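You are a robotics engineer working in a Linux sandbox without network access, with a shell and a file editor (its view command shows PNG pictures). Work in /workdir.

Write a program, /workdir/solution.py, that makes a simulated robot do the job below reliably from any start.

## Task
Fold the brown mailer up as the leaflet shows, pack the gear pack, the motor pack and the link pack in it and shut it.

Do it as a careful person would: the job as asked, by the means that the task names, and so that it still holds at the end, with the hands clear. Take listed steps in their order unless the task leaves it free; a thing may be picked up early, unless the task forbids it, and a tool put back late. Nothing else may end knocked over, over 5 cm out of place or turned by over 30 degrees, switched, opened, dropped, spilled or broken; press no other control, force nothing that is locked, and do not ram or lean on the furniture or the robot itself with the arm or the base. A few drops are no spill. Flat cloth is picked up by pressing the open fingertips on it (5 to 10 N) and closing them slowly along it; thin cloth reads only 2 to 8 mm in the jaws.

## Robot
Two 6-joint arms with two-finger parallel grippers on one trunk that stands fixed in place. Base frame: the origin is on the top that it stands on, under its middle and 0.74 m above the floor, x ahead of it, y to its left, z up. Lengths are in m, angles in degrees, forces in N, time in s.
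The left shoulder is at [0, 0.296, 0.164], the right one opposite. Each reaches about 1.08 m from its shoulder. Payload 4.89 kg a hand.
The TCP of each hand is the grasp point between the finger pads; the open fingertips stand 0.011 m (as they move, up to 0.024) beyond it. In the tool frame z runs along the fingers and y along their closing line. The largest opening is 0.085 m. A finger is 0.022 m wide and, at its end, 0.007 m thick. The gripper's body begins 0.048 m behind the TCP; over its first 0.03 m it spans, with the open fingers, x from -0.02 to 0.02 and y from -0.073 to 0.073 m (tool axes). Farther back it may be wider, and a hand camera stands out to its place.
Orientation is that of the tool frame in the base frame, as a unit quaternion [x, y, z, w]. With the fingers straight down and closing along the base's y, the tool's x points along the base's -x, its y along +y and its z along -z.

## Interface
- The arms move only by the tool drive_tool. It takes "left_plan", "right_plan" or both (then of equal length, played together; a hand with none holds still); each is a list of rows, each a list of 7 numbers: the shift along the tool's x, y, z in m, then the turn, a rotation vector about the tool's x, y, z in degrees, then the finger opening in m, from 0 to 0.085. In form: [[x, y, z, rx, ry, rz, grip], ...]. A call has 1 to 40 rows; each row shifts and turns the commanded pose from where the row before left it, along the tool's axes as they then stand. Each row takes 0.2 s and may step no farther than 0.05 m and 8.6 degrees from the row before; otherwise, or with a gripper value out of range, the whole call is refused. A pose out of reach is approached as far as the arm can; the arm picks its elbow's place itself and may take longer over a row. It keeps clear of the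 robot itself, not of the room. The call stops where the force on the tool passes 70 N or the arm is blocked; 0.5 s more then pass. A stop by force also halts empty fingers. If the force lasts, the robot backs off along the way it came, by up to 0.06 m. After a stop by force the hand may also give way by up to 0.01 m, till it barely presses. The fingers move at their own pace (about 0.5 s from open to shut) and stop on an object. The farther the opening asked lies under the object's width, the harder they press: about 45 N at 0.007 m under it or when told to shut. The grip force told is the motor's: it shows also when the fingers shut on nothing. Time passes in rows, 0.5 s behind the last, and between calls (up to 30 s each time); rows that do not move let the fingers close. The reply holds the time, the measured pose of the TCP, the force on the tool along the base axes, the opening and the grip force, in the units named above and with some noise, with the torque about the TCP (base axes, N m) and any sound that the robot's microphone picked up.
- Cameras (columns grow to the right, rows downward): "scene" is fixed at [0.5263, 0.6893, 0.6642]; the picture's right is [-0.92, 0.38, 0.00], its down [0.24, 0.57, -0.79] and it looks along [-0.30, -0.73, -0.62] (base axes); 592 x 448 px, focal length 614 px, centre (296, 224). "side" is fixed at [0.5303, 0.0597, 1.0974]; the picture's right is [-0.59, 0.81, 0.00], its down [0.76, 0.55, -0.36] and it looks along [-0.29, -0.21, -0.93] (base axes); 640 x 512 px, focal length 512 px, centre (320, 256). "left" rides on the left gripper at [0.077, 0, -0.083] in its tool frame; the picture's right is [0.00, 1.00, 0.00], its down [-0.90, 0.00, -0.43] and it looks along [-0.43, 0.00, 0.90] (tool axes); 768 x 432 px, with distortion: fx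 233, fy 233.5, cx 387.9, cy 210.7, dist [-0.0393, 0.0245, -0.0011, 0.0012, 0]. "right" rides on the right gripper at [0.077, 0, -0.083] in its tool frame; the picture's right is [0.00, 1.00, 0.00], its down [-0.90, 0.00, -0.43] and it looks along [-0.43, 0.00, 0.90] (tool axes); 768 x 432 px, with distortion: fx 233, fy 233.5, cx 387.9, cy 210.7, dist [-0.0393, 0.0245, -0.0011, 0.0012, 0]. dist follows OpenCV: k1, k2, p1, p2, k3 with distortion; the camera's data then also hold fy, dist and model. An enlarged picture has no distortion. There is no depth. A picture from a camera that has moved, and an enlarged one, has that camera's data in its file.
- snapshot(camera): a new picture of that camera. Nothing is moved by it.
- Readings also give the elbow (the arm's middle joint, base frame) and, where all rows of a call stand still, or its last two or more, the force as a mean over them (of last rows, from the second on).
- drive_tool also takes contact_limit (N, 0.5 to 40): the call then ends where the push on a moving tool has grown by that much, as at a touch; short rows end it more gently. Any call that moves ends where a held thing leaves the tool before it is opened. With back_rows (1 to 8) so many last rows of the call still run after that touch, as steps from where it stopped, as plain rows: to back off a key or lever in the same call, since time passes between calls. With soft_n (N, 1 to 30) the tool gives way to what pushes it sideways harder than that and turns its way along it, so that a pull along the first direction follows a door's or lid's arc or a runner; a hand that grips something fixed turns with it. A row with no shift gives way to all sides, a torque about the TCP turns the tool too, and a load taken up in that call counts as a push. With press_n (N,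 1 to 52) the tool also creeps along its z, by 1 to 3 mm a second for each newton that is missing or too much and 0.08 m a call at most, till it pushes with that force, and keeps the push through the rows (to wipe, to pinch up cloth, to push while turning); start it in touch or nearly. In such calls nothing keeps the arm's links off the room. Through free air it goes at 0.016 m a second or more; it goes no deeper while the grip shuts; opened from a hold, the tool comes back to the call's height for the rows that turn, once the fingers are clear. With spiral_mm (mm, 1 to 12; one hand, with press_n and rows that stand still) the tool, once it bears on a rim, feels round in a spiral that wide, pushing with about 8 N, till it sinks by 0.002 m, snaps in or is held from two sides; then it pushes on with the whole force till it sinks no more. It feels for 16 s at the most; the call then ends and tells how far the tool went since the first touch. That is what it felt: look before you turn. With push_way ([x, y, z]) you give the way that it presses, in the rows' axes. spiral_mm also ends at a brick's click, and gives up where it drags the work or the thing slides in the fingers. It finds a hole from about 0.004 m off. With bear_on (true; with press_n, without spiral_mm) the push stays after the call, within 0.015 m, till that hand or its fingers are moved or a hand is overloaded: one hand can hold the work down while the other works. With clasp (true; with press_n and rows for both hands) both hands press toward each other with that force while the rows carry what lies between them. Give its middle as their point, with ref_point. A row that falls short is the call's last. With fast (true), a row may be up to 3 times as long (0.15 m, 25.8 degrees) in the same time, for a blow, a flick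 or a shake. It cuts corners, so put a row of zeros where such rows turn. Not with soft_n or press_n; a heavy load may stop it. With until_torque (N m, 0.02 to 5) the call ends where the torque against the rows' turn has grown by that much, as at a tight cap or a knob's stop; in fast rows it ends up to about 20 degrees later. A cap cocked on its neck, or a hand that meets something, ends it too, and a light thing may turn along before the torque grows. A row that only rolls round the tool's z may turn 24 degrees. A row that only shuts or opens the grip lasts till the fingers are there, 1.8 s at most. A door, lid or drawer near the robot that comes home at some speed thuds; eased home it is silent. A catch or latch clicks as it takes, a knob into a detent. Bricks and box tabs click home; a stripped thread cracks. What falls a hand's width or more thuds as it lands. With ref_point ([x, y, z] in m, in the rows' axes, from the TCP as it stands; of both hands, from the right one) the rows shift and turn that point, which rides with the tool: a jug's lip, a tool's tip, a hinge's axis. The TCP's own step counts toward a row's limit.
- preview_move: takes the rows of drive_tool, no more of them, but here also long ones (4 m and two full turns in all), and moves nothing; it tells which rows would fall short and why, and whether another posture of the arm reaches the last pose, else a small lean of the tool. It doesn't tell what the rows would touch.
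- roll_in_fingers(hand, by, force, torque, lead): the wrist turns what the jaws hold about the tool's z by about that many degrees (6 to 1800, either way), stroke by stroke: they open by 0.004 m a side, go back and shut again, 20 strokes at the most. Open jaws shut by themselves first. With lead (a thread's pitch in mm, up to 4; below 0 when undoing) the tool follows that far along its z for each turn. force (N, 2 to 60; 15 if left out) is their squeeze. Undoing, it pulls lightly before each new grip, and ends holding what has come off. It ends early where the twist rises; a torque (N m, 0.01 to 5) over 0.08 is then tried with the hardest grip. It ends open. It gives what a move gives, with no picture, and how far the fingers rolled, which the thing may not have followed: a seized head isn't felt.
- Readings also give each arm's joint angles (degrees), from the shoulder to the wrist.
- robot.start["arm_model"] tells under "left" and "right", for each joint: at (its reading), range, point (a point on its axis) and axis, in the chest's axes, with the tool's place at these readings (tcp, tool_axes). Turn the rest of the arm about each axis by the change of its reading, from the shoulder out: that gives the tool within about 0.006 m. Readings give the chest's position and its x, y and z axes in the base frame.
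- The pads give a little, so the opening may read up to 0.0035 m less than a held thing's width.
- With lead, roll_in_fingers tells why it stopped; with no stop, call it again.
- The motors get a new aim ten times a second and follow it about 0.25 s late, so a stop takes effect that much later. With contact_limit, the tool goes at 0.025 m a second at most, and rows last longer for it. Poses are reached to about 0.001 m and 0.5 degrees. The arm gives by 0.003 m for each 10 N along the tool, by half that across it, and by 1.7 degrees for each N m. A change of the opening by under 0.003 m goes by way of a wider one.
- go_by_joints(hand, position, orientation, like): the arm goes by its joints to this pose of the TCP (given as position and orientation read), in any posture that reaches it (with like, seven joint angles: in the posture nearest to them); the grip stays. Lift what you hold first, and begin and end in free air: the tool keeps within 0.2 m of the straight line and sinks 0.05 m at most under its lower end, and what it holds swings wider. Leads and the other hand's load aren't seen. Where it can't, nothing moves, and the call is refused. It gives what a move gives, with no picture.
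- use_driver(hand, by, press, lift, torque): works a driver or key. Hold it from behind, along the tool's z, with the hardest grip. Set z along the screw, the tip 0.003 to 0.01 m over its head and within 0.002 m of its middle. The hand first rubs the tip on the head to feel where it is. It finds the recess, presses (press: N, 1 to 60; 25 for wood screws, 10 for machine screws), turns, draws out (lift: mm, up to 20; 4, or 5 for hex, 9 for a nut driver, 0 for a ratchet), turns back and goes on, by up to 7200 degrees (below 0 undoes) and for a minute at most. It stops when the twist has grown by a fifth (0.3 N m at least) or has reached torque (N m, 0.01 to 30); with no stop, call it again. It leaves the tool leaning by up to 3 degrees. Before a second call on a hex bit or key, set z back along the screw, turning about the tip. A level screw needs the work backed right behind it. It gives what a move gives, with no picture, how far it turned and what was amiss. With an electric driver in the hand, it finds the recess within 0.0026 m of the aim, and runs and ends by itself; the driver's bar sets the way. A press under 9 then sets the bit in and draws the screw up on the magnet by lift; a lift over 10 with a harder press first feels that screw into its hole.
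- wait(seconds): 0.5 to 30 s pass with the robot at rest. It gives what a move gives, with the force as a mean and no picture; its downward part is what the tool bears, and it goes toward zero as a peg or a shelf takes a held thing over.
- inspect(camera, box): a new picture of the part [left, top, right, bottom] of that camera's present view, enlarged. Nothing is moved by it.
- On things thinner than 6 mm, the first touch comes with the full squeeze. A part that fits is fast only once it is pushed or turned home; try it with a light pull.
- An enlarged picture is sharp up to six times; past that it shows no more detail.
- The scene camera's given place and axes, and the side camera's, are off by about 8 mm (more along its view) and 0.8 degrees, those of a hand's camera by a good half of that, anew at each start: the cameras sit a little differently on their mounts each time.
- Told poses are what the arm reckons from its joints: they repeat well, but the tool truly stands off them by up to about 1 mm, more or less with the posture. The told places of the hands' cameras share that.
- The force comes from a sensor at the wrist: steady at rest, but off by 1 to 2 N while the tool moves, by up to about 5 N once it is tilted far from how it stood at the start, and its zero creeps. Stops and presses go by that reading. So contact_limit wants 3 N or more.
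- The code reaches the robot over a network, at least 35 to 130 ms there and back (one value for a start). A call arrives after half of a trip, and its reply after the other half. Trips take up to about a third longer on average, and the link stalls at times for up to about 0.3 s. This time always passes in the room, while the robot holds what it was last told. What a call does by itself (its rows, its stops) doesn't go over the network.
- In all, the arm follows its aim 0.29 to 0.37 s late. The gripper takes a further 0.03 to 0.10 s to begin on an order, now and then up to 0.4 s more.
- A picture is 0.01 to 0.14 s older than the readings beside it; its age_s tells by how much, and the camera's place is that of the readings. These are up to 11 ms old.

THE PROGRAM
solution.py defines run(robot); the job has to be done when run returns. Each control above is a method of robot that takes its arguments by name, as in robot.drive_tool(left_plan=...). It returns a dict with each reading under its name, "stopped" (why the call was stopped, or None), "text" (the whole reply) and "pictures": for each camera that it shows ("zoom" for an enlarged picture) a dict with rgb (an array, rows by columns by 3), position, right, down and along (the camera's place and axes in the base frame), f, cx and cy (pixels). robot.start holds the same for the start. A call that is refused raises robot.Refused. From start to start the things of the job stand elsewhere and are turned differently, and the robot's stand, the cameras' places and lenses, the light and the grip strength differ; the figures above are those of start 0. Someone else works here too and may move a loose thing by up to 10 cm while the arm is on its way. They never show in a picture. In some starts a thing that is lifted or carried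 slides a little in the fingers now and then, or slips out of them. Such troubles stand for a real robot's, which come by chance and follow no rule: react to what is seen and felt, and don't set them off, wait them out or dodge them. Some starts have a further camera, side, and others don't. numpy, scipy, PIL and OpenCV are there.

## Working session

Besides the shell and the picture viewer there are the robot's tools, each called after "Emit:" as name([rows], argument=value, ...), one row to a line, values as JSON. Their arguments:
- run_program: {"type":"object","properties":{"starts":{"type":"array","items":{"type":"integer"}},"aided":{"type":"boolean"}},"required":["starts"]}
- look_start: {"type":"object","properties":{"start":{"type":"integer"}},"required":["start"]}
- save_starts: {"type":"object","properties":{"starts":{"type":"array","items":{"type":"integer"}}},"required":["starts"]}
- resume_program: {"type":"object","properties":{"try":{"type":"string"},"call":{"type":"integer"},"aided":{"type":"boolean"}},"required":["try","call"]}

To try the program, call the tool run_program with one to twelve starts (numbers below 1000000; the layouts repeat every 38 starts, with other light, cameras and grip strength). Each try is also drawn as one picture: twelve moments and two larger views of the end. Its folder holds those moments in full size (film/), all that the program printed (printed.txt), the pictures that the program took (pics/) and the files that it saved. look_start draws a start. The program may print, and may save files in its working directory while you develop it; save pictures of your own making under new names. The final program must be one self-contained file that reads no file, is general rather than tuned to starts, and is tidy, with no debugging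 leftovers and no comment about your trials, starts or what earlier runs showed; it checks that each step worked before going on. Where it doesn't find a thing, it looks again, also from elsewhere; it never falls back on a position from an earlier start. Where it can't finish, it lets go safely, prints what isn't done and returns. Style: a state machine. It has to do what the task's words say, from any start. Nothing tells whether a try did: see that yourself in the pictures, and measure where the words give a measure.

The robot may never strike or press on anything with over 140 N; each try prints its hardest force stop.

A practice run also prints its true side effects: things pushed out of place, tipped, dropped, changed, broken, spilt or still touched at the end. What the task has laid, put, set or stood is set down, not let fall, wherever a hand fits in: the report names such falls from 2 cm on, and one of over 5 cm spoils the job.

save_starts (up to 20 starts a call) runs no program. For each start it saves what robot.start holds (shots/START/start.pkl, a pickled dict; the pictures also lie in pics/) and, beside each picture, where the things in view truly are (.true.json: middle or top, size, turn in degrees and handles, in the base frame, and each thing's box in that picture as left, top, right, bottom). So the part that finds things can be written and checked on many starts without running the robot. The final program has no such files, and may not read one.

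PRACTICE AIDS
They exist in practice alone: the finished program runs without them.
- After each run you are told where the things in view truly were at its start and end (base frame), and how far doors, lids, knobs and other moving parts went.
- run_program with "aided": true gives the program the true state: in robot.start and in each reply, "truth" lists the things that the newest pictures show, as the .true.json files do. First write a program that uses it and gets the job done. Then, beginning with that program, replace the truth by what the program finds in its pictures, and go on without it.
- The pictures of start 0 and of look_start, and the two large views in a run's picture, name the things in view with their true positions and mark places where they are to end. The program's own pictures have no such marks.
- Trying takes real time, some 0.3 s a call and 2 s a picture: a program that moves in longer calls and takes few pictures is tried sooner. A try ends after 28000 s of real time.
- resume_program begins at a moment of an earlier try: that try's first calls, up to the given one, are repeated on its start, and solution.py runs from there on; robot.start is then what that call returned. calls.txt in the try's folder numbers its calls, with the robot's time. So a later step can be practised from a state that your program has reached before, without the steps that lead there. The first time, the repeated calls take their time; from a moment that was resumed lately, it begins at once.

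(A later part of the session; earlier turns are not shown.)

Emit:
resume_program(try="058_start529", call=216, aided=true)

```text
start 529: the program ran to its end; ended at 463 s after 35 calls; force stops 0; side effects: none; picture: runs/061_start529/film.png
truly, at the start (base frame, m): brown mailer middle [0.307, -0.095, 0.002], turned 83.0 degrees; gear pack middle [0.283, -0.442, 0.008], turned 39.0 degrees; brown mailer inside top [0.303, -0.095, 0.003], turned 83.0 degrees; motor pack middle [0.191, 0.168, 0.009], turned 121.0 degrees; link pack middle [0.11, 0.293, 0.008], turned 146.0 degrees; brown mailer left front ear middle [0.391, -0.242, 0.002], turned to -0.0 degrees (shut 90.0, open 0.0); brown mailer left inner wall middle [0.278, -0.318, 0.002], turned to 0.0 degrees (shut 90.0, open 0.0); brown mailer left wall top middle [0.283, -0.279, 0.002], turned to 0.0 degrees (shut 90.0, open 0.0); brown mailer left outer wall middle [0.288, -0.239, 0.002], turned to 0.0 degrees (shut 90.0, open 0.0); brown mailer right front ear middle [0.425, 0.026, 0.002], turned to -0.0 degrees (shut 90.0, open 0.0); brown mailer front wall middle [0.409, -0.108, 0.002], turned to 0.0 degrees (shut 90.0, open 0.0); brown mailer right inner wall middle [0.336, 0.127, 0.002], turned to 0.0 degrees (shut 90.0, open 0.0); brown mailer right wall top middle [0.331, 0.088, 0.002], turned to 0.0 degrees (shut 90.0, open 0.0); brown mailer right outer wall middle [0.325, 0.049, 0.002], turned to -0.0 degrees (shut 90.0, open 0.0); brown mailer left back ear middle [0.189, -0.216, 0.002], turned to 0.0 degrees (shut 90.0, open 0.0)
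truly, at the end (base frame, m): brown mailer middle [0.32, -0.004, 0.002], turned -90.0 degrees; gear pack middle [0.283, -0.442, 0.008], turned 39.0 degrees; brown mailer inside top [0.324, -0.004, 0.003], turned -90.0 degrees; motor pack middle [0.401, 0.4, 0.009], turned -1.0 degrees; link pack middle [0.11, 0.293, 0.008], turned 146.0 degrees; brown mailer right wall top middle [0.32, -0.109, 0.074], turned to 93.0 degrees (shut 90.0, open 0.0); brown mailer left wall top middle [0.32, 0.102, 0.074], turned to 93.6 degrees (shut 90.0, open 0.0); brown mailer right lid wing middle [0.444, -0.129, 0.115], turned to 0.1 degrees (shut 90.0, open 0.0); brown mailer left lid wing middle [0.445, 0.121, 0.114], turned to -1.2 degrees (shut 90.0, open 0.0); brown mailer right outer wall middle [0.32, -0.112, 0.038], turned to 89.6 degrees (shut 90.0, open 0.0); brown mailer left outer wall middle [0.32, 0.105, 0.038], turned to 89.6 degrees (shut 90.0, open 0.0); brown mailer right front ear middle [0.284, -0.109, 0.036], turned to 89.6 degrees (shut 90.0, open 0.0); brown mailer left front ear middle [0.285, 0.102, 0.036], turned to 89.6 degrees (shut 90.0, open 0.0); brown mailer right inner wall middle [0.32, -0.105, 0.038], turned to 86.4 degrees (shut 90.0, open 0.0); brown mailer left inner wall middle [0.32, 0.098, 0.038], turned to 85.8 degrees (shut 90.0, open 0.0); brown mailer right back ear middle [0.359, -0.109, 0.039], turned to 89.6 degrees (shut 90.0, open 0.0)
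truly, parts that move: brown mailer left front ear turns from 90 (shut) to 0 (open) degrees: -0 at the start, -0 to 90 on the way, 89.6 at the end; brown mailer left inner wall turns from 90 (shut) to 0 (open) degrees: 0 at the start, 0 to 109.3 on the way, 85.8 at the end; brown mailer left wall top turns from 90 (shut) to 0 (open) degrees: 0 at the start, 0 to 95.2 on the way, 93.6 at the end; brown mailer left outer wall turns from 90 (shut) to 0 (open) degrees: 0 at the start, 0 to 90.3 on the way, 89.6 at the end; brown mailer right front ear turns from 90 (shut) to 0 (open) degrees: -0 at the start, -0 to 89.6 on the way, 89.6 at the end; brown mailer front wall turns from 90 (shut) to 0 (open) degrees: 0 at the start, 0 to 91 on the way, 91 at the end; brown mailer right inner wall turns from 90 (shut) to 0 (open) degrees: 0 at the start, 0 to 86.4 on the way, 86.4 at the end; brown mailer right wall top turns from 90 (shut) to 0 (open) degrees: 0 at the start, 0 to 93.3 on the way, 93 at the end
84.7) F(-1,1,0) w74   | 
5 416s look_from L(-180.3,-26.8,220.0) F(-1,1,0) w85 R(177.4,-27.4,219.6) F(-0,-0,0) w85   | 
   SEE (319,-4,-89.9) q=0.87 err(1.0,-0.9,0.1) RBE=83/90 RWT=90/93 RIW=90/86 LFE=85/88 LIW=12/17
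== LEFT_INNER 225
10 418s hold_down R(105.9,-0.7,106.1) F(0,0,0) w60   | 
11 419s hold_down R(106.0,-1.0,78.5) F(-0,-0,1) w60   | 
12 421s hold_down R(105.7,-0.5,75.6) F(-0,-2,16) w61   | 
13 423s roll_side L(-288.6,-0.7,26.0) F(-0,0,1) w0   | 
14 426s raise_side L(-210.7,-2.4,32.3) F(-1,0,0) w0   | brown(321,-7,2,-90,0) LOW=21 LWT=7 LIW=21 ROW=90 RBE=90
15 431s raise_side L(-91.4,-1.8,93.8) F(-4,-0,2) w0   | LBE=90 LFE=90 LOW=90 LWT=21 LIW=39
16 434s raise_side L(-214.9,-2.2,65.2) F(-1,0,0) w0   | LBE=84 LFE=88 LOW=46 LWT=8 LIW=20
17 436s roll_side L(-243.0,19.4,66.2) F(-0,0,0) w0   | 
18 438s roll_side L(-231.1,20.6,58.2) F(-1,1,0) w52   | 
19 441s roll_side L(-89.6,20.1,63.6) F(-2,0,3) w53   | brown(321,-6,2,-90,0) LBE=90 LFE=90 LOW=90 LWT=62 LIW=36
20 443s roll_side L(-97.4,20.0,17.9) F(4,-0,6) w29   | LOW=89 LWT=95 LIW=68
21 445s roll_side L(-104.6,19.8,18.2) F(-0,-0,8) w9   | brown(321,-4,2,-90,0) LWT=71 LIW=109 ROW=90 RBE=90
22 446s roll_side L(-104.2,19.4,16.4) F(-0,-0,-0) w14   | brown(321,-4,3,-90,1) LWT=75 LIW=104
23 448s roll_side L(-104.2,19.4,38.5) F(-0,1,0) w14   | brown(321,-4,2,-90,1)
24 448s let_go R(104.2,-1.4,92.1) F(-0,-1,1) w64 stopped in row 2 (right hand): the held thing left the tool; the commanded pose is now the  | brown(321,-4,2,-90,0)
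25 450s let_go R(105.1,-0.8,151.7) F(-1,0,0) w60   | 
26 452s seat_side L(-104.9,19.6,38.3) F(0,0,0) w10   | brown(321,-5,2,-90,0) LWT=76
27 453s seat_side L(-105.0,20.6,29.9) F(-1,1,2) w10  heard: click, click | brown(320,-4,2,-90,0) LWT=81 LIW=100
28 454s seat_side L(-104.8,19.6,22.2) F(-2,-1,23) w10   | LWT=88 LIW=92
29 456s seat_side L(-104.9,18.9,20.3) F(-1,-2,49) w10   | LWT=95 LIW=86
30 458s leave_side L(-104.2,19.3,21.9) F(-2,2,16) w26   | 
31 459s let_go L(-105.0,17.9,145.5) F(0,0,0) w26   | LWT=94
32 460s _settle L(-104.2,19.4,149.9) F(-0,0,-0) w26   | 
33 463s look_from L(-179.3,-31.1,219.6) F(0,0,0) w85 R(176.0,-30.9,219.6) F(-1,-0,0) w85   | 
   SEE (319,-4,-90.2) q=0.77 err(-0.2,-0.6,-0.2) RBE=86/90 RFE=86/90 RIW=90/86 LBE=86/90 LFE=86/90 LOW=90/90 LWT=90/94 LIW=90/86
== GEAR 251
END brown(320,-4,2,-90,0) gear (283,-442,8,39,0) motor(401,400,9,-1,0) link (110,293,8,146,0) LBE=90 LFE=90 LOW=90 LWT=94 RWT=93 LIW=86 BW=85 FW=91 RIW=86 ROW=90 LLW=-1 RBE=90 L=-48 TF=-1 RFE=90
```

```bash
cd /workdir && awk 'length>120' dev/parts/*.py; dev/build && cp solution.py dev/final_062.py && rm -rf dev/parts_062 && cp -r dev/parts dev/parts_062 && wc solution.py && diff dev/final_057.py solution.py; python3 -c "import ast;ast.parse(open('solution.py').read())"; python3 -m pyflakes solution.py 2>&1 | head
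```

```text
1968 solution.py
 1968 11783 96974 solution.py
1195a1196,1200
>     def has_sunk(self, side):
>         """Whether a raised strip has sunk so far that the hand would come down on top of it."""
>         outer, ridge, inner = (self.eyes.angles[name, side] for name in STRIP)
>         return abs(self.strip_point(side, outer, ridge + inner, DEPTH)[0]) > 218
> 
1198a1204,1206
>         if self.has_sunk(side):
>             rig.travel({hand: box.pose((side * 290, 0, 25), side * X)}, 170)
>             self.raise_side(side)
1749c1757,1759
<     return [Bend(('outer', side), LATCHED, LATCHED), Bend(('ridge', side), LATCHED), Bend(('inner', side), LATCHED)]
---
>     """The right strip is rolled first; meanwhile the left one sinks under the hand that holds its ears."""
>     return [Bend(('outer', side), LATCHED, LATCHED), Bend(('ridge', side), LATCHED), Bend(('inner', side), LATCHED),
>             *[Bend(('outer', -1), 37)] * (side > 0)]
python3.13: No module named pyflakes
```

```bash
cd /workdir && sed -n 1,700p solution.py
```

```text
"""Fold a roll-end mailer, put three packs in it and shut it.

The job is a state machine (class Job). One hand holds the card down while the other
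bends each crease so far past square that it springs back to where it belongs.

Lengths are in mm and angles in degrees, except in the calls to the robot. The mailer's
frame has its origin under the middle of its floor, x along the hinge of the lid, y toward
the lid and z up. A `side` is the sign of x in that frame and an `end` the sign of y.
"""
import re
from collections import defaultdict, namedtuple
from contextlib import suppress
from enum import Enum
from functools import partial
from itertools import chain, product

import cv2
import numpy as np
from scipy.ndimage import map_coordinates
from scipy.spatial.transform import Rotation

HANDS = ('left', 'right')
FLANK = {'left': 1, 'right': -1}
SIGNS = (1, -1)
X, Y, Z = np.eye(3)

Pose = namedtuple('Pose', 'p R grip')


class Trouble(Exception):
    """A step did not go as it should."""


# ---------------------------------------------------------------- geometry

def sin(angle):
    return np.sin(np.radians(angle))


def cos(angle):
    return np.cos(np.radians(angle))


def bearing(x, y):
    return np.degrees(np.arctan2(y, x))


def wrap(angle, period=360):
    return (angle + period / 2) % period - period / 2


def vec(*parts):
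    return np.array(parts, float)


def unit(v):
    return np.asarray(v, float) / np.linalg.norm(v)


def rot(axis, angle):
    return Rotation.from_rotvec(unit(axis) * angle, degrees=True).as_matrix()


def turn_between(R0, R1):
    """The rotation vector from R0 to R1, in the axes of R0."""
    return Rotation.from_matrix(R0.T @ R1).as_rotvec(degrees=True)


def blend(a, b, share):
    part = Rotation.from_rotvec(turn_between(a.R, b.R) * share, degrees=True).as_matrix()
    return Pose(a.p + (b.p - a.p) * share, a.R @ part, a.grip + (b.grip - a.grip) * share)


def distance(a, b):
    """How unlike two poses are."""
    return np.linalg.norm(b.p - a.p) + np.linalg.norm(turn_between(a.R, b.R)) + 3 * abs(b.grip - a.grip)


def shifted(pose, by):
    return pose._replace(p=pose.p + by)


def other(hand):
    return HANDS[hand == 'left']


def finger_reach(grip):
    """How far the fingertips stand beyond the TCP at this opening."""
    return np.interp(grip, (0, 15, 30, 50, 70, 85), (23.9, 24.2, 23.4, 20.6, 16.0, 10.7))


def regrip(pose, grip):
    """The pose with another opening and the fingertips as far out as before."""
    return Pose(pose.p + pose.R[:, 2] * (finger_reach(pose.grip) - finger_reach(grip)), pose.R, grip)


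class Frame:
    """A place and heading on the table, in which poses of the fingertips are given."""

    def __init__(self, x, y, yaw):
        self.origin, self.yaw, self.R = vec(x, y, 0), yaw, rot(Z, yaw)

    def to_base(self, points):
        return np.asarray(points, float) @ self.R.T + self.origin

    def to_local(self, points):
        return (points - self.origin) @ self.R

    def near(self, frame, gap, turn):
        return np.linalg.norm(frame.origin - self.origin) < gap and abs(wrap(frame.yaw - self.yaw)) < turn

    def pose(self, tip, camera, grip=0, lean=(0, 0), edge=None, jaw=None):
        """The pose that puts the fingertips at `tip`.

        The wrist leans from upright toward `lean` by that vector's length, and the hand's
        camera stands out toward `camera`. The point meant is the middle between the tips,
        or their rim toward `edge`, or the inside of the one finger that lies toward `jaw`.
        """
        tilt = np.hypot(*lean)
        along = -(rot((-lean[1], lean[0], 0), tilt) @ Z if tilt else Z)
        across = unit(np.cross(along, camera))
        R = self.R @ np.column_stack([np.cross(across, along), across, along])
        return Pose(self.to_base(tip) - R @ self._on_tip(R, grip, edge, jaw), R, grip)

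    def tip(self, pose, edge=None, jaw=None):
        """Where the fingertips of a pose are, in this frame."""
        return self.to_local(pose.p + pose.R @ self._on_tip(pose.R, pose.grip, edge, jaw))

    def swung(self, pose, pivot, angle, axis=X):
        """The pose turned about a line in this frame."""
        R, pivot = rot(self.R @ axis, angle), self.to_base(pivot)
        return Pose(pivot + R @ (pose.p - pivot), R @ pose.R, pose.grip)

    def _on_tip(self, R, grip, edge, jaw):
        point = Z * finger_reach(grip)
        if edge is not None:
            point += np.clip(4 * R.T @ self.R @ unit(edge), -1, 1) * (11, 7, 0)
        if jaw is not None:
            point[1] = np.sign(R[:, 1] @ self.R @ jaw) * grip / 2
        return point


ROOM = Frame(0, 0, 0)


def rest_pose(hand):
    """Where a hand waits, out of the other's way."""
    return ROOM.pose((540, FLANK[hand] * 450, 320), -X, 85)


# ---------------------------------------------------------------- arms

def segment_gap(a, b):
    """The clearance between two capsules, each given as (end, end, radius)."""
    u, v, w = a[1] - a[0], b[1] - b[0], a[0] - b[0]
    uu, uv, vv, uw, vw = u @ u, u @ v, v @ v, u @ w, v @ w
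    s = min(max((uv * vw - vv * uw) / (uu * vv - uv * uv + 1e-6), 0), 1)
    t = min(max((uv * s + vw) / vv, 0), 1)
    s = min(max((uv * t - uw) / uu, 0), 1)
    return np.linalg.norm(w + s * u - t * v) - a[2] - b[2]


class Arm:
    """The kinematics of one arm, from the model that the robot gives."""

    JOINTS = [0, 1, 3, 4, 5, 6]
    WRIST = 240
    ROOM = 27
    ELBOW_RANGE = 42, 160
    # Behind the robot are a wall and what leans on it: the elbow keeps off the one, the rest ahead of a slope.
    ELBOW_ROOM = 195
    BACK = unit((1, 0, 0.78))
    MAST = ((vec(0, 0, 0), vec(0, 0, 800), 25), (vec(-50, 0, 85), vec(50, 0, 85), 30),
            (vec(0, 0, 0), vec(0, 0, 20), 50))

    def __init__(self, model, chest):
        self.at = np.array(model['at'])[self.JOINTS]
        self.limits = np.array(model['range'])[self.JOINTS]
        self.limits[2] = np.clip(self.limits[2], *self.ELBOW_RANGE)
        self.points = (np.array(model['point'])[self.JOINTS] + chest) * 1000
        self.axes = np.array([unit(model['axis'][j]) for j in self.JOINTS])
        self.tcp = (np.array(model['tcp']) + chest) * 1000
        self.tool = Rotation.from_matrix(np.array(model['tool_axes']).T).as_matrix()

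    def forward(self, joints):
        """The tool's place and axes, and a point on and the axis of each joint."""
        R, t, points, axes = np.eye(3), np.zeros(3), [], []
        turns = Rotation.from_rotvec(self.axes * (joints - self.at)[:, None], degrees=True)
        for point, axis, turn in zip(self.points, self.axes, turns.as_matrix()):
            points.append(R @ point + t)
            axes.append(R @ axis)
            t, R = t + R @ (point - turn @ point), R @ turn
        return R @ self.tcp + t, R @ self.tool, np.array(points), np.array(axes)

    def inverse(self, pose, joints=None):
        """The joints for a pose, with the elbow up and the wrist over the hand; or None."""
        wrist = pose.p - self.WRIST * pose.R[:, 2]
        if joints is None:
            swing = bearing(*(wrist - self.points[0])[:2]) - bearing(*(self.tcp - self.points[0])[:2])
            heading = wrap(self.at[0] + swing * self.axes[0, 2] - 10)
            joints = vec(heading, 0, 120, 120, 90, heading)
            twist = self.forward(joints)[1].T @ pose.R
            roll = bearing(twist[0, 0] + twist[1, 1], twist[1, 0] - twist[0, 1])
            joints[5] += roll * np.sign(self.axes[5] @ self.tool[:, 2])
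        for _ in range(30):
            p, R, points, axes = self.forward(joints)
            p = p - self.WRIST * R[:, 2]
            miss = np.r_[(wrist - p) / 1000, Rotation.from_matrix(pose.R @ R.T).as_rotvec()]
            if np.abs(miss).max() < 3e-4:
                return np.r_[joints[:5], wrap(joints[5])]
            J = np.vstack([np.cross(axes, p - points).T / 1000, axes.T])
            step = np.degrees(J.T @ np.linalg.solve(J @ J.T + 1e-5 * np.eye(6), miss))
            joints = joints + step * min(1, 20 / np.abs(step).max())
        return None

    def links(self, joints, grip=85):
        """Capsules round the foot, shoulder, upper arm, elbow, forearm, wrist, camera and fingers."""
        p, R, at, _ = self.forward(joints)
        out, along = unit(at[1] - at[0]), R[:, 2]
        elbow = at[2] + out * ((at[1] - at[2]) @ out)
        wrist = at[5] + along * ((at[4] - at[5]) @ along)
        return [(at[0] * (1, 1, 0), at[0], 74), (at[0], at[1] + 15 * out, 60), (at[1], elbow, 50),
                (elbow + 15 * out, at[2], 60), (at[2], at[3], 42),
                (at[3] - 25 * unit(at[4] - at[3]), at[4], 42),
                (at[4] - 25 * unit(wrist - at[4]), wrist, 42),
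                (wrist - 25 * along, p - 110 * along, 42),
                (p + R @ (80, 0, -96), p + R @ (40, 0, -120), 20),
                *[(p + R @ (0, finger * (30 + 0.3 * grip), -50), p + R @ (0, finger * (2 + grip / 2), 5), 29)
                  for finger in SIGNS]]

    def room(self, joints, grip=85):
        """How far a posture is from trouble: the least clearance, in mm or degrees."""
        if joints is None:
            return -100.0
        links = self.links(joints, grip)
        gaps = [segment_gap(a, b) for a, b in product(links[4:], self.MAST)]
        gaps += [segment_gap(a, b) for a, b in product(links[5:], links[:3])]
        gaps += [segment_gap(a, links[4]) for a in links[7:]]
        gaps += [min(a[2], b[2]) - radius for a, b, radius in links[4:7]]
        gaps += [min(a @ self.BACK, b @ self.BACK) + 60 - radius for a, b, radius in links[4:]]
        gaps += [min(links[3][0][0], links[3][1][0]) + self.ELBOW_ROOM + self.ROOM]
        return min(*gaps, 20 + 2 * np.min(np.c_[joints - self.limits[:, 0], self.limits[:, 1] - joints]))

    def crossing(self, a, b, joints):
        """Poses between two others: on a straight line, or round the arm's foot where that is in the way."""
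        first, last = self.inverse(a, joints), self.inverse(b)
        if first is None or last is None:
            raise Trouble('a pose is out of reach')
        count = int(max(np.linalg.norm(b.p - a.p) / 70, np.abs(last - first).max() / 15,
                        np.linalg.norm(turn_between(a.R, b.R)) / 15)) + 1
        shares = np.arange(1, count) / count
        postures = [first + (last - first) * share for share in shares]
        room_at = partial(self.room, grip=b.grip)
        enough = min(self.ROOM + 8, room_at(first) - 1, room_at(last) - 1)

        def bent(share, joints, bulge):
            (p, R, _, _), line = self.forward(joints), a.p + (b.p - a.p) * share
            if bulge is None:
                return Pose(line, R, 0)
            p += bulge * sin(180 * share) ** 0.6 * unit((p - self.points[0]) * (1, 1, 0))
            return Pose(vec(*p[:2], max(p[2], line[2])), R, 0)

        tried = []
        for bulge in (None, 0, 40, 90):
            way = [bent(share, joints, bulge) for share, joints in zip(shares, postures)]
            room = min(map(room_at, map(self.inverse, way, postures)), default=enough)
            if room >= enough:
                return way
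            tried.append((room, way))
        return max(tried, key=lambda entry: entry[0])[1]


class Rig:
    """Both arms: turns lists of poses into rows and keeps the newest readings."""

    ROW_TIME = 0.2

    def __init__(self, robot):
        self.robot, self.reading = robot, robot.start
        chest = np.array(robot.start['chest position'])
        self.arms = {hand: Arm(robot.start['arm_model'][hand], chest) for hand in HANDS}
        self.aim = {hand: self.pose(hand) for hand in HANDS}
        self.loaded, self.bearing = set(), {}
        self.clicks = 0

    def pose(self, hand):
        return Pose(np.array(self.reading[hand + '_position']) * 1000,
                    Rotation.from_quat(self.reading[hand + '_orientation']).as_matrix(),
                    float(np.clip(self.reading[hand + '_width'] * 1000, 0, 85)))

    def force(self, hand):
        return np.array(self.reading[hand + '_ft_force'])

    def joints(self, hand):
        return np.array(self.reading[hand + '_joint angles'])[Arm.JOINTS]

    def room(self, hand, *poses):
        arm = self.arms[hand]
        return min(arm.room(arm.inverse(pose), pose.grip) for pose in poses)

    def move(self, hand, *poses, **options):
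        """Take one hand through the poses; see `drive`."""
        return self.drive({hand: poses}, **options)

    def drive(self, ways, speed=100, turn=40, flow=False, rest=0, **options):
        """Take the hands through their poses; True where a contact limit ended the move.

        With `flow` the poses are samples of one curve, else each is a corner.
        """
        steps = {hand: self._steps(self.aim[hand], poses, speed, turn, flow, options.get('fast'))
                 for hand, poses in ways.items()}
        count = max(map(len, steps.values())) + rest
        steps = {hand: way + way[-1:] * (count - len(way)) for hand, way in steps.items()}
        done = restarts = 0
        while done < count:
            stop = self._send({hand: way[done:done + 40] for hand, way in steps.items()}, options)
            if not stop:
                done += 40
            elif 'as much as was asked' in stop:
                return True
            elif restarts < 4 and self._can_go_on(stop):
                row = re.search(r'row (\d+)', stop)
                ahead = done + (int(row.group(1)) - 1 if row else 0)
                joins = {hand: self._steps(self.aim[hand], [way[ahead]], speed, turn, False, False)
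                         for hand, way in steps.items()}
                longest = max(map(len, joins.values()))
                steps = {hand: way + way[-1:] * (longest - len(way)) + steps[hand][ahead + 1:]
                         for hand, way in joins.items()}
                done, count, restarts = 0, count - ahead - 1 + longest, restarts + 1
            else:
                raise Trouble(stop)
        for hand in ways:
            self._settle(hand)
        return False

    def _can_go_on(self, stop):
        """Whether a stop is harmless to the move. A holding hand that was jolted is first set down again."""
        for hand, (pose, force) in list(self.bearing.items()):
            if f'({hand} hand)' in stop:
                self.take_stock(hand)
                self.move(hand, shifted(pose, 5 * Z), rest=1)
                self.press(hand, force)
                return True
        return 'left the tool' in stop and not self.loaded

    def _settle(self, hand):
        """Make up for what a hand has fallen short by."""
        goal = self.aim[hand]
        for _ in range(3):
            if not self._astray(hand):
                return
            self.take_stock(hand)
            if self._send({hand: self._steps(self.aim[hand], [goal], 60, 30, False, False)[:40]}, {}):
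                break
        self.take_stock(hand)
        raise Trouble(f'the {hand} hand fell short of its aim')

    def _astray(self, hand):
< truncated lines 359-418 >
...rs, so the hand waits there: the longer, the sharper the corner.
                    straight = np.linalg.norm(heading) * np.linalg.norm(way)
                    steps += [a for corner in (22, 60) if heading @ way < cos(corner) * straight]
                steps += [blend(a, b, k / count) for k in range(1, count + 1)]
                heading = way
        grip, final = start.grip, poses[-1].grip
        for k, step in enumerate(steps):
            # The gripper opens wider on its way whenever it is told a change of under 3 mm.
            wanted = final if abs(step.grip - final) < 3.2 else step.grip
            grip = wanted if abs(wanted - grip) >= 3.2 else grip
            steps[k] = step._replace(grip=grip)
        return steps or [start]

    def _send(self, steps, options):
        plans, aims = {}, dict(self.aim)
        for hand, way in steps.items():
            plans[hand + '_plan'] = [
                [float(x) for x in (*a.R.T @ (b.p - a.p) / 1000, *turn_between(a.R, b.R), b.grip / 1000)]
                for a, b in zip([self.aim[hand], *way], way)]
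            aims[hand] = way[-1]
            self.bearing.pop(hand, None)
        try:
            self.reading = self.robot.drive_tool(**plans, **options)
        except self.robot.Refused as refusal:
            raise Trouble(f'a move was refused: {refusal}') from refusal
        self.aim = aims
        self.clicks += 'click' in self.reading['text']
        if self.reading['stopped'] or 'press_n' in options:
            for hand in steps:
                self.take_stock(hand)
        return self.reading['stopped']


# ---------------------------------------------------------------- the things

HALF_LENGTH, HALF_WIDTH, DEPTH, CARD = 108.3, 66.5, 73.0, 3.0
LID_LENGTH = 129.0
STRIP, LATCHED = ('outer', 'ridge', 'inner'), 90
# The angles at which the latched side walls hold the other two walls and their ears.
TRAY = {('wall', -1): 89, ('wall', 1): 86} | {('ear', side, end): 86 for side in SIGNS for end in SIGNS}
PACKS = {'gear': vec(90, 55, 16), 'link': vec(70, 48, 16), 'motor': vec(80, 44, 17)}

Panel = namedtuple('Panel', 'parent hinge axis outline')
Bend = namedtuple('Bend', 'crease expected least', defaults=[-180])


def blank():
    """The panels of the flat blank, each after the one that it hangs on."""
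    def mirrored(half):
        return half + [(-x, y) for x, y in reversed(half)]

    def strip(side, half):
        return [(side * x, y) for y, x in mirrored([(y, x) for x, y in half])]

    panels = {'floor': (None, (0, 0), X, mirrored([(108.3, -66.5), (108.3, 66.5)]))}
    for end in SIGNS:
        panels['wall', end] = 'floor', (0, end * 66.5), end * X, mirrored([(105, end * 66.5), (105, end * 139.5)])
    panels['lid'] = ('wall', 1), (0, 139.5), X, mirrored([(97, 139.5), (97, 268.5)])
    panels['tuck'] = 'lid', (0, 268.5), X, mirrored([(92, 268.5), (92, 318), (87, 330), (75, 335)])
    for side in SIGNS:
        axis = -side * Y
        for end in SIGNS:
            panels['ear', side, end] = ('wall', end), (side * 105, 0), axis, [
                (side * x, end * y) for x, y in ((105, 69.5), (167, 69.5), (167, 122), (142, 135), (105, 138))]
        panels['outer', side] = 'floor', (side * 108.3, 0), axis, strip(side, [(108.3, 67.5), (181.3, 67.5)])
        panels['ridge', side] = ('outer', side), (side * 181.3, 0), axis, strip(side, [(181.3, 63.4), (188, 63.4)])
        panels['inner', side] = ('ridge', side), (side * 188, 0), axis, strip(
            side, [(188, 63.2), (259, 60.5), (259, 47), (261.5, 46), (261.5, 24.5), (259, 23.5)])
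        panels['wing', side] = 'lid', (side * 97, 0), axis, [
            (side * x, y) for x, y in ((97, 141.5), (110, 144), (123, 151), (140, 166.6), (160.5, 196),
                                       (160.5, 239.5), (97, 262))]
    return {name: Panel(parent, vec(*hinge, CARD / 2), axis, np.c_[outline, np.full(len(outline), CARD / 2)])
            for name, (parent, hinge, axis, outline) in panels.items()}


PANELS = blank()


def unfold(angles):
    """The turn and shift that take each panel from the flat blank to its place at these angles."""
    places = {None: (np.eye(3), np.zeros(3))}
    turns = Rotation.from_rotvec([panel.axis * angles.get(name, 0) for name, panel in PANELS.items()], degrees=True)
    for (name, panel), turn in zip(PANELS.items(), turns.as_matrix()):
        R, t = places[panel.parent]
        places[name] = R @ turn, t + R @ (panel.hinge - turn @ panel.hinge)
    return [places[name] for name in PANELS]


def mailer_shape(angles):
    """The corners of each panel in the mailer's frame."""
    return [panel.outline @ R.T + t for panel, (R, t) in zip(PANELS.values(), unfold(angles))]


def block(size):
    """The corners of a block that stands over the origin."""
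    return np.array(list(product((-0.5, 0.5), (-0.5, 0.5), (0, 1)))) * size


def rim_points(spacing=5):
    """Points along the rims of the flat blank: their panel's number, their place and the rim's way."""
    rims = [(number, a + (b - a) * share, unit(b - a))
            for number, panel in enumerate(PANELS.values())
            for a, b in zip(panel.outline, np.roll(panel.outline, 1, axis=0))
            for share in np.linspace(0, 1, int(np.linalg.norm(b - a) / spacing) + 2)[1:-1]]
    return tuple(map(np.array, zip(*rims)))


# ---------------------------------------------------------------- sight

def grid(xs, ys, spacing, height=0):
    x, y = np.meshgrid(np.arange(*xs, spacing), np.arange(*ys, spacing))
    return np.c_[x.ravel(), y.ravel(), np.full(x.size, height)].astype(float)


class Camera:
    """What has been learnt of a camera: the table's colour in it and the error of its mount."""

    def __init__(self):
        self.white, self.mount = None, np.zeros(6)


class View:
    """One picture. Its colours are log ratios: `warm` is nil on the table, `rosy` on table and card."""

    def __init__(self, picture, camera, hand=None):
        self.camera = camera
        self.position = np.array(picture['position']) * 1000
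        self.axes = np.array([picture[key] for key in ('right', 'down', 'along')])
        self.focal = vec(picture['f'], picture.get('fy') or picture['f'])
        self.centre = vec(picture['cx'], picture['cy']) - 0.5
        self.dist = np.zeros(5) if picture.get('dist') is None else picture['dist']
        rgb = cv2.GaussianBlur(np.asarray(picture['rgb'], np.float32), (0, 0), 0.7)
        self.size = rgb.shape[:2]
        if camera.white is None:
            seen = self.sample(rgb, grid((100, 350), (-460, 460), 10))
            pale = seen[seen.min(axis=1) > 0.78 * np.percentile(seen.min(axis=1), 90)]
            camera.white = np.median(pale / pale.mean(axis=1)[:, None], axis=0) if len(pale) else np.ones(3)
        red, green, blue = np.moveaxis(np.log(rgb / camera.white.astype(np.float32) + 4), 2, 0)
        self.warm, self.rosy = red - blue, 0.59 * red + 0.41 * blue - green
        self.lit = red > np.log(62)
        self.hidden = (red < np.log(50)) & (np.abs(self.warm) < 0.3) & (self.rosy < 0.15)
        self.hidden = cv2.morphologyEx(self.hidden.astype(np.uint8), cv2.MORPH_OPEN, np.ones((5, 5))) > 0
        if hand is not None:
            self.hidden |= self.paint(gripper_shape(hand)) > 0

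    def project(self, points):
        """Columns and rows of points in the base frame."""
        mount = self.camera.mount
        seen = ((points - self.position) @ self.axes.T - mount[:3]) @ cv2.Rodrigues(np.radians(mount[3:]))[0]
        x, y = (seen[:, :2] / np.maximum(seen[:, 2:], 1)).T
        r2 = np.minimum(x * x + y * y, 5)
        k1, k2, p1, p2, k3 = self.dist
        swell = 1 + r2 * (k1 + r2 * (k2 + r2 * k3)) + 2 * np.clip(p1 * y + p2 * x, -0.1, 0.1)
        return np.c_[x * swell + p2 * r2, y * swell + p1 * r2] * self.focal + self.centre

    def sample(self, image, points):
        """The values of an image at points in the base frame; zero out of view."""
        column, row = np.rint(self.project(points)).astype(int).T
        inside = (row >= 0) & (row < self.size[0]) & (column >= 0) & (column < self.size[1])
        return (image[row * inside, column * inside].T * inside).T

    def paint(self, solids):
        """The pixels that these convex solids cover."""
        canvas = np.zeros(self.size, np.uint8)
        corners = np.rint(8 * np.clip(self.project(np.vstack(solids)), -3000, 3000)).astype(np.int32)
        for part in np.split(corners, np.cumsum([len(solid) for solid in solids[:-1]], dtype=int)):
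            cv2.fillConvexPoly(canvas, cv2.convexHull(part), 1, shift=3)
        return canvas

    def votes(self, thing):
        """For each pixel: 1 where a thing shows, -1 where it does not and 0 where it could be hidden."""
        if thing == 'mailer':
            shows = (self.warm > 0.3) & (np.abs(self.rosy) < 0.11)
        elif thing == 'gear':
            shows = filled((self.warm < -0.3) & (self.rosy > -0.03 - 0.12 * self.warm ** 2) & (self.rosy < 0.11))
        else:
            weight = np.clip(self.rosy - 0.2, 0, 0.2) * ~self.hidden
            pink = cv2.GaussianBlur((self.rosy - 0.625 * self.warm) * weight, (0, 0), 5) > 0
            hue = {'link': pink, 'motor': ~pink, 'either': True}[thing]
            shows = filled((self.rosy > 0.11) & self.lit & ~self.hidden & hue)
        return np.where(self.hidden, 0, np.where(shows, 1, -1)).astype(np.int8)


def filled(mask):
    """The larger patches of a mask with their hollows filled: a pack's colour runs round a white label."""
    whole = np.zeros(mask.shape, np.uint8)
    for patch in cv2.findContours(mask.astype(np.uint8), cv2.RETR_EXTERNAL, cv2.CHAIN_APPROX_SIMPLE)[0]:
        if cv2.contourArea(patch) > 40:
            cv2.fillConvexPoly(whole, cv2.convexHull(patch), 1)
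    return whole > 0


def gripper_shape(pose):
    """Solids round the fingers and the palm, a little too large."""
    half, reach = pose.grip / 2, finger_reach(pose.grip)
    tip = [(17, half - 6, reach + 7), (17, half + 14, reach + 7),
           (19, half - 6, reach - 42), (19, half + 24, reach - 38)]
    link = [(22, half - 6, reach - 42), (22, half + 36, reach - 42), (24, 80, -70), (24, 4, -72)]
    palm = [(24, 0, -56), (24, 34, -56), (24, 34, -75), (24, 0, -75)]
    return [np.array([(flank * x, finger * y, z) for x, y, z in part for flank in SIGNS]) @ pose.R.T + pose.p
            for part in (tip, link, palm) for finger in SIGNS]


def agreement(polls, frame, shape):
    """The sum of the votes under a shape's outline, over pairs of a view and its votes."""
    solids = [frame.to_base(solid) for solid in shape]
    return sum(cv2.sumElems(view.paint(solids).view(np.int8) * votes)[0] for view, votes in polls)


def climb(polls, frame, shape, steps, radius):
    """Shift and turn a shape, by ever smaller steps, to where it agrees best with the votes."""
    place = vec(*frame.origin[:2], frame.yaw)
    best = agreement(polls, frame, shape)
    for step in steps:
        moved = True
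        while moved:
            moved = False
            for way, sign in product(np.diag((step, step, np.degrees(step / radius))), SIGNS):
                score = agreement(polls, Frame(*place + sign * way), shape)
                if score > best:
                    best, place, moved = score, place + sign * way, True
    return Frame(*place), best


class OutlineFit:
    """Fits the mailer's place, the angles of its creases and the cameras' mounts to its outline."""

    NUMBER, POINT, WAY = rim_points()

    def __init__(self, views, frame, angles, slack, cameras=()):
        self.views, self.angles, self.creases, self.cameras = views, dict(angles), list(slack), cameras
        self.start = np.concatenate([(*frame.origin[:2], frame.yaw), [angles.get(name, 0) for name in slack],
                                     *[camera.mount for camera in cameras]])
        self.spread = np.concatenate([(20, 20, 10), list(slack.values()), *[(6, 6, 6, 1, 1, 1)] * len(cameras)])
        values = self.start.copy()
        for reach in (9, 6, 4, 3, 3):
            self._adopt(values)
            matches = [self._match(view, reach) for view in views]
            miss = self._miss(matches, values)
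            slopes = np.column_stack([(self._miss(matches, values + 0.05 * way) - miss) / 0.05
                                      for way in np.eye(len(values))])
            step = np.zeros(len(values))
            for _ in range(8):
                weights = 0.2 / (1 + ((miss + slopes @ step) / (reach / 5)) ** 2)
                step = np.linalg.solve(slopes.T * weights @ slopes + np.diag(self.spread ** -2.0),
                                       (self.start - values) / self.spread ** 2 - slopes.T * weights @ miss)
            values += step
        self.share = np.sum(np.abs(self._miss(matches, values)) < 1.5) / max(sum(match[-1] for match in matches), 1)

    def _adopt(self, values):
        self.frame = Frame(*values[:3])
        self.angles.update(zip(self.creases, values[3:]))
        for camera, mount in zip(self.cameras, values[3 + len(self.creases):].reshape(-1, 6)):
            camera.mount = mount.copy()
        self.turns, shifts = (np.array(part)[self.NUMBER] for part in zip(*unfold(self.angles)))
        self.points = self.frame.to_base(np.einsum('nij,nj->ni', self.turns, self.POINT) + shifts)

    def _match(self, view, reach):
        """Look across each rim that should stand against the background for the place where the card ends."""
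        faces = self.turns[:, :, 2] @ self.frame.R.T
        skin = faces * CARD / 2 * np.sign(np.sum(faces * (view.position - self.points), axis=1))[:, None]
        at = view.project(self.points + skin)
        way = view.project(self.points + skin + np.einsum('nij,nj->ni', self.turns, self.WAY) @ self.frame.R.T) - at
        out = way[:, ::-1] * (1, -1) / (np.linalg.norm(way, axis=1)[:, None] + 1e-9)

        def across(image, offsets, beyond):
            where = at[:, None] + out[:, None] * np.reshape(offsets, (-1, 1))
            return map_coordinates(image.astype(np.float32), where.T[::-1], order=1, cval=beyond).T

        covered = across(view.paint([self.frame.to_base(solid) for solid in mailer_shape(self.angles)]),
                         (-6, -3.5, 3.5, 6), 0) @ (1, 1, -1, -1)
        out *= np.sign(covered)[:, None]
        offsets = np.arange(-reach - 1.5, reach + 1.6, 0.5)
        due = (np.abs(covered) > 1.9) & (across(view.hidden, offsets, 1).max(axis=1) < 0.5)
        profile = across(np.clip(view.warm, 0, 0.55), offsets, 0)
        drop = profile[:, :-6] - profile[:, 6:]
        peak = np.argmax(drop, axis=1)
        found = due & (drop.max(axis=1) > 0.17) & (peak > 0) & (peak < drop.shape[1] - 1)
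        hump = np.clip(drop - 0.7 * drop.max(axis=1)[:, None], 0, None)
        hump *= np.abs(np.arange(drop.shape[1]) - peak[:, None]) < 5
        edge = at + out * (hump @ offsets[3:-3] / (hump.sum(axis=1) + 1e-9))[:, None]
        return found, skin[found], edge[found], out[found], due.sum()
```

Emit:
run_program(starts=[529,499,502,504,506,508,511,513,515,517,519,548])

```text
start 529: the program ran to its end; ended at 611 s after 319 calls; force stops 0; side effects: none; picture: runs/062_start529/film.png
truly, at the start (base frame, m): brown mailer middle [0.307, -0.095, 0.002], turned 83.0 degrees; gear pack middle [0.283, -0.442, 0.008], turned 39.0 degrees; brown mailer inside top [0.303, -0.095, 0.003], turned 83.0 degrees; motor pack middle [0.191, 0.168, 0.009], turned 121.0 degrees; link pack middle [0.11, 0.293, 0.008], turned 146.0 degrees; brown mailer left front ear middle [0.391, -0.242, 0.002], turned to -0.0 degrees (shut 90.0, open 0.0); brown mailer left inner wall middle [0.278, -0.318, 0.002], turned to 0.0 degrees (shut 90.0, open 0.0); brown mailer left wall top middle [0.283, -0.279, 0.002], turned to 0.0 degrees (shut 90.0, open 0.0); brown mailer left outer wall middle [0.288, -0.239, 0.002], turned to 0.0 degrees (shut 90.0, open 0.0); brown mailer right front ear middle [0.425, 0.026, 0.002], turned to -0.0 degrees (shut 90.0, open 0.0); brown mailer front wall middle [0.409, -0.108, 0.002], turned to 0.0 degrees (shut 90.0, open 0.0); brown mailer right inner wall middle [0.336, 0.127, 0.002], turned to 0.0 degrees (shut 90.0, open 0.0); brown mailer right wall top middle [0.331, 0.088, 0.002], turned to 0.0 degrees (shut 90.0, open 0.0); brown mailer right outer wall middle [0.325, 0.049, 0.002], turned to -0.0 degrees (shut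 90.0, open 0.0); brown mailer left back ear middle [0.189, -0.216, 0.002], turned to 0.0 degrees (shut 90.0, open 0.0)
truly, at the end (base frame, m): brown mailer middle [0.324, 0.003, 0.002], turned -90.0 degrees; gear pack middle [0.326, -0.049, 0.011], turned -1.0 degrees; brown mailer inside top [0.328, 0.003, 0.003], turned -90.0 degrees; motor pack middle [0.329, 0.061, 0.012], turned 179.0 degrees; link pack middle [0.327, 0.007, 0.011], turned 179.0 degrees; brown mailer left wall top middle [0.324, 0.108, 0.074], turned to 92.5 degrees (shut 90.0, open 0.0); brown mailer right wall top middle [0.324, -0.102, 0.075], turned to 88.1 degrees (shut 90.0, open 0.0); brown mailer left lid wing middle [0.326, 0.099, 0.046], turned to 91.6 degrees (shut 90.0, open 0.0); brown mailer right lid wing middle [0.326, -0.093, 0.046], turned to 91.1 degrees (shut 90.0, open 0.0); brown mailer left outer wall middle [0.324, 0.112, 0.038], turned to 89.6 degrees (shut 90.0, open 0.0); brown mailer left front ear middle [0.288, 0.108, 0.036], turned to 89.6 degrees (shut 90.0, open 0.0); brown mailer right outer wall middle [0.324, -0.105, 0.038], turned to 89.6 degrees (shut 90.0, open 0.0); brown mailer right front ear middle [0.288, -0.102, 0.036], turned to 89.6 degrees (shut 90.0, open 0.0); brown mailer left inner wall middle [0.324, 0.104, 0.038], turned to 87.0 degrees (shut 90.0, open 0.0); brown mailer right inner wall middle [0.324, -0.098, 0.039], turned to 91.3 degrees (shut 90.0, open 0.0); brown mailer left back ear middle [0.361, 0.108, 0.037], turned to 89.6 degrees (shut 90.0, open 0.0)
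truly, parts that move: brown mailer left front ear turns from 90 (shut) to 0 (open) degrees: -0 at the start, -76.8 to 150.6 on the way, 89.6 at the end; brown mailer left inner wall turns from 90 (shut) to 0 (open) degrees: 0 at the start, -0.1 to 109.6 on the way, 87 at the end; brown mailer left wall top turns from 90 (shut) to 0 (open) degrees: 0 at the start, 0 to 93 on the way, 92.5 at the end; brown mailer left outer wall turns from 90 (shut) to 0 (open) degrees: 0 at the start, -0.1 to 90.5 on the way, 89.6 at the end; brown mailer right front ear turns from 90 (shut) to 0 (open) degrees: -0 at the start, -76.8 to 150.8 on the way, 89.6 at the end; brown mailer front wall turns from 90 (shut) to 0 (open) degrees: 0 at the start, 0 to 161 on the way, 90.9 at the end; brown mailer right inner wall turns from 90 (shut) to 0 (open) degrees: 0 at the start, -0.2 to 120.2 on the way, 91.3 at the end; brown mailer right wall top turns from 90 (shut) to 0 (open) degrees: 0 at the start, 0 to 89.1 on the way, 88.1 at the end
The mailer is folded, packed and shut.

start 499: the program ran to its end; ended at 686 s after 354 calls; force stops 1, the hardest at 76 N; side effects: none; picture: runs/062_start499/film.png
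truly, at the start (base frame, m): brown mailer middle [0.356, 0.002, 0.002], turned 101.0 degrees; gear pack middle [0.184, -0.287, 0.008], turned 158.0 degrees; brown mailer inside top [0.352, 0.001, 0.003], turned 101.0 degrees; motor pack middle [0.075, 0.21, 0.009], turned 171.0 degrees; link pack middle [0.207, 0.367, 0.008], turned -127.0 degrees; brown mailer left front ear middle [0.481, -0.112, 0.002], turned to -0.0 degrees (shut 90.0, open 0.0); brown mailer front wall middle [0.457, 0.021, 0.002], turned to 0.0 degrees (shut 90.0, open 0.0); brown mailer left outer wall middle [0.383, -0.14, 0.002], turned to 0.0 degrees (shut 90.0, open 0.0); brown mailer left wall top middle [0.39, -0.18, 0.002], turned to 0.0 degrees (shut 90.0, open 0.0); brown mailer left inner wall middle [0.397, -0.218, 0.002], turned to 0.0 degrees (shut 90.0, open 0.0); brown mailer right front ear middle [0.431, 0.154, 0.002], turned to -0.0 degrees (shut 90.0, open 0.0); brown mailer left back ear middle [0.281, -0.149, 0.002], turned to 0.0 degrees (shut 90.0, open 0.0); brown mailer back wall middle [0.255, -0.017, 0.002], turned to -0.0 degrees (shut 90.0, open 0.0); brown mailer right outer wall middle [0.329, 0.145, 0.002], turned to -0.0 degrees (shut 90.0, open 0.0); brown mailer right wall top middle [0.322, 0.184, 0.002], turned to 0.0 degrees (shut 90.0, open 0.0); brown mailer right back ear middle [0.231, 0.116, 0.002], turned to 0.0 degrees (shut 90.0, open 0.0)
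truly, at the end (base frame, m): brown mailer middle [0.323, 0.003, 0.002], turned -91.0 degrees; gear pack middle [0.334, -0.049, 0.011], turned -180.0 degrees; brown mailer inside top [0.327, 0.003, 0.003], turned -91.0 degrees; motor pack middle [0.331, 0.061, 0.012], turned 180.0 degrees; link pack middle [0.333, 0.01, 0.011], turned 0.0 degrees; brown mailer left wall top middle [0.326, 0.109, 0.074], turned to 91.5 degrees (shut 90.0, open 0.0); brown mailer right wall top middle [0.321, -0.102, 0.074], turned to 91.2 degrees (shut 90.0, open 0.0); brown mailer left front ear middle [0.286, 0.109, 0.039], turned to 89.5 degrees (shut 90.0, open 0.0); brown mailer left lid wing middle [0.332, 0.1, 0.046], turned to 90.6 degrees (shut 90.0, open 0.0); brown mailer right lid wing middle [0.328, -0.093, 0.046], turned to 91.4 degrees (shut 90.0, open 0.0); brown mailer right front ear middle [0.282, -0.101, 0.039], turned to 89.5 degrees (shut 90.0, open 0.0); brown mailer left outer wall middle [0.326, 0.112, 0.038], turned to 89.6 degrees (shut 90.0, open 0.0); brown mailer right outer wall middle [0.321, -0.105, 0.038], turned to 89.6 degrees (shut 90.0, open 0.0); brown mailer left inner wall middle [0.325, 0.105, 0.038], turned to 88.0 degrees (shut 90.0, open 0.0); brown mailer right inner wall middle [0.321, -0.098, 0.038], turned to 88.3 degrees (shut 90.0, open 0.0); brown mailer right back ear middle [0.36, -0.103, 0.039], turned to 89.6 degrees (shut 90.0, open 0.0)
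truly, parts that move: brown mailer left front ear turns from 90 (shut) to 0 (open) degrees: -0 at the start, -76.4 to 151.5 on the way, 89.5 at the end; brown mailer front wall turns from 90 (shut) to 0 (open) degrees: 0 at the start, 0 to 160.8 on the way, 84.8 at the end; brown mailer left outer wall turns from 90 (shut) to 0 (open) degrees: 0 at the start, -0.1 to 90.4 on the way, 89.6 at the end; brown mailer left wall top turns from 90 (shut) to 0 (open) degrees: 0 at the start, 0 to 97.8 on the way, 91.5 at the end; brown mailer left inner wall turns from 90 (shut) to 0 (open) degrees: 0 at the start, -1 to 108.6 on the way, 88 at the end; brown mailer right front ear turns from 90 (shut) to 0 (open) degrees: -0 at the start, -76.4 to 150.1 on the way, 89.5 at the end; brown mailer left back ear turns from 90 (shut) to 0 (open) degrees: 0 at the start, -77.6 to 148.2 on the way, 89.6 at the end; brown mailer back wall turns from 90 (shut) to 0 (open) degrees: -0 at the start, -0.1 to 161.2 on the way, 85.4 at the end
Trouble with packing the link pack: the fingers did not close on the link pack
Trouble with tucking the lid in: stopped in row 6 (right hand): the force on the tool passed its limit at 76 N (the readings are from after the stop); the commanded pose is now the measured one
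The mailer is folded, packed and shut.

start 502: the program ran to its end; ended at 627 s after 329 calls; force stops 0; side effects: none; picture: runs/062_start502/film.png
truly, at the start (base frame, m): brown mailer middle [0.3, -0.008, 0.002], turned 98.0 degrees; gear pack middle [0.182, -0.288, 0.008], turned -31.0 degrees; brown mailer inside top [0.296, -0.008, 0.003], turned 98.0 degrees; motor pack middle [0.338, 0.365, 0.009], turned -65.0 degrees; link pack middle [0.193, 0.296, 0.008], turned 171.0 degrees; brown mailer left front ear middle [0.42, -0.127, 0.002], turned to -0.0 degrees (shut 90.0, open 0.0); brown mailer front wall middle [0.402, 0.007, 0.002], turned to 0.0 degrees (shut 90.0, open 0.0); brown mailer left outer wall middle [0.321, -0.151, 0.002], turned to 0.0 degrees (shut 90.0, open 0.0); brown mailer left wall top middle [0.327, -0.191, 0.002], turned to 0.0 degrees (shut 90.0, open 0.0); brown mailer right front ear middle [0.381, 0.141, 0.002], turned to -0.0 degrees (shut 90.0, open 0.0); brown mailer left inner wall middle [0.333, -0.229, 0.002], turned to 0.0 degrees (shut 90.0, open 0.0); brown mailer right inner wall middle [0.268, 0.214, 0.002], turned to 0.0 degrees (shut 90.0, open 0.0); brown mailer right wall top middle [0.274, 0.175, 0.002], turned to 0.0 degrees (shut 90.0, open 0.0); brown mailer right outer wall middle [0.279, 0.136, 0.002], turned to -0.0 degrees (shut 90.0, open 0.0); brown mailer left back ear middle [0.219, -0.156, 0.002], turned to 0.0 degrees (shut 90.0, open 0.0); brown mailer back wall middle [0.198, -0.023, 0.002], turned to -0.0 degrees (shut 90.0, open 0.0)
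truly, at the end (base frame, m): brown mailer middle [0.319, 0.003, 0.002], turned -89.0 degrees; gear pack middle [0.324, -0.05, 0.011], turned 2.0 degrees; brown mailer inside top [0.323, 0.003, 0.003], turned -89.0 degrees; motor pack middle [0.32, 0.06, 0.012], turned 1.0 degrees; link pack middle [0.322, 0.005, 0.011], turned -178.0 degrees; brown mailer left wall top middle [0.316, 0.108, 0.074], turned to 92.3 degrees (shut 90.0, open 0.0); brown mailer right wall top middle [0.321, -0.102, 0.075], turned to 87.9 degrees (shut 90.0, open 0.0); brown mailer left lid wing middle [0.317, 0.098, 0.046], turned to 93.3 degrees (shut 90.0, open 0.0); brown mailer right lid wing middle [0.322, -0.094, 0.046], turned to 90.1 degrees (shut 90.0, open 0.0); brown mailer left outer wall middle [0.316, 0.112, 0.038], turned to 89.6 degrees (shut 90.0, open 0.0); brown mailer right front ear middle [0.285, -0.103, 0.037], turned to 89.6 degrees (shut 90.0, open 0.0); brown mailer right outer wall middle [0.322, -0.105, 0.038], turned to 89.6 degrees (shut 90.0, open 0.0); brown mailer left front ear middle [0.28, 0.107, 0.037], turned to 89.6 degrees (shut 90.0, open 0.0); brown mailer left inner wall middle [0.316, 0.104, 0.038], turned to 87.2 degrees (shut 90.0, open 0.0); brown mailer right inner wall middle [0.321, -0.098, 0.039], turned to 91.5 degrees (shut 90.0, open 0.0); brown mailer left back ear middle [0.352, 0.109, 0.037], turned to 89.6 degrees (shut 90.0, open 0.0)
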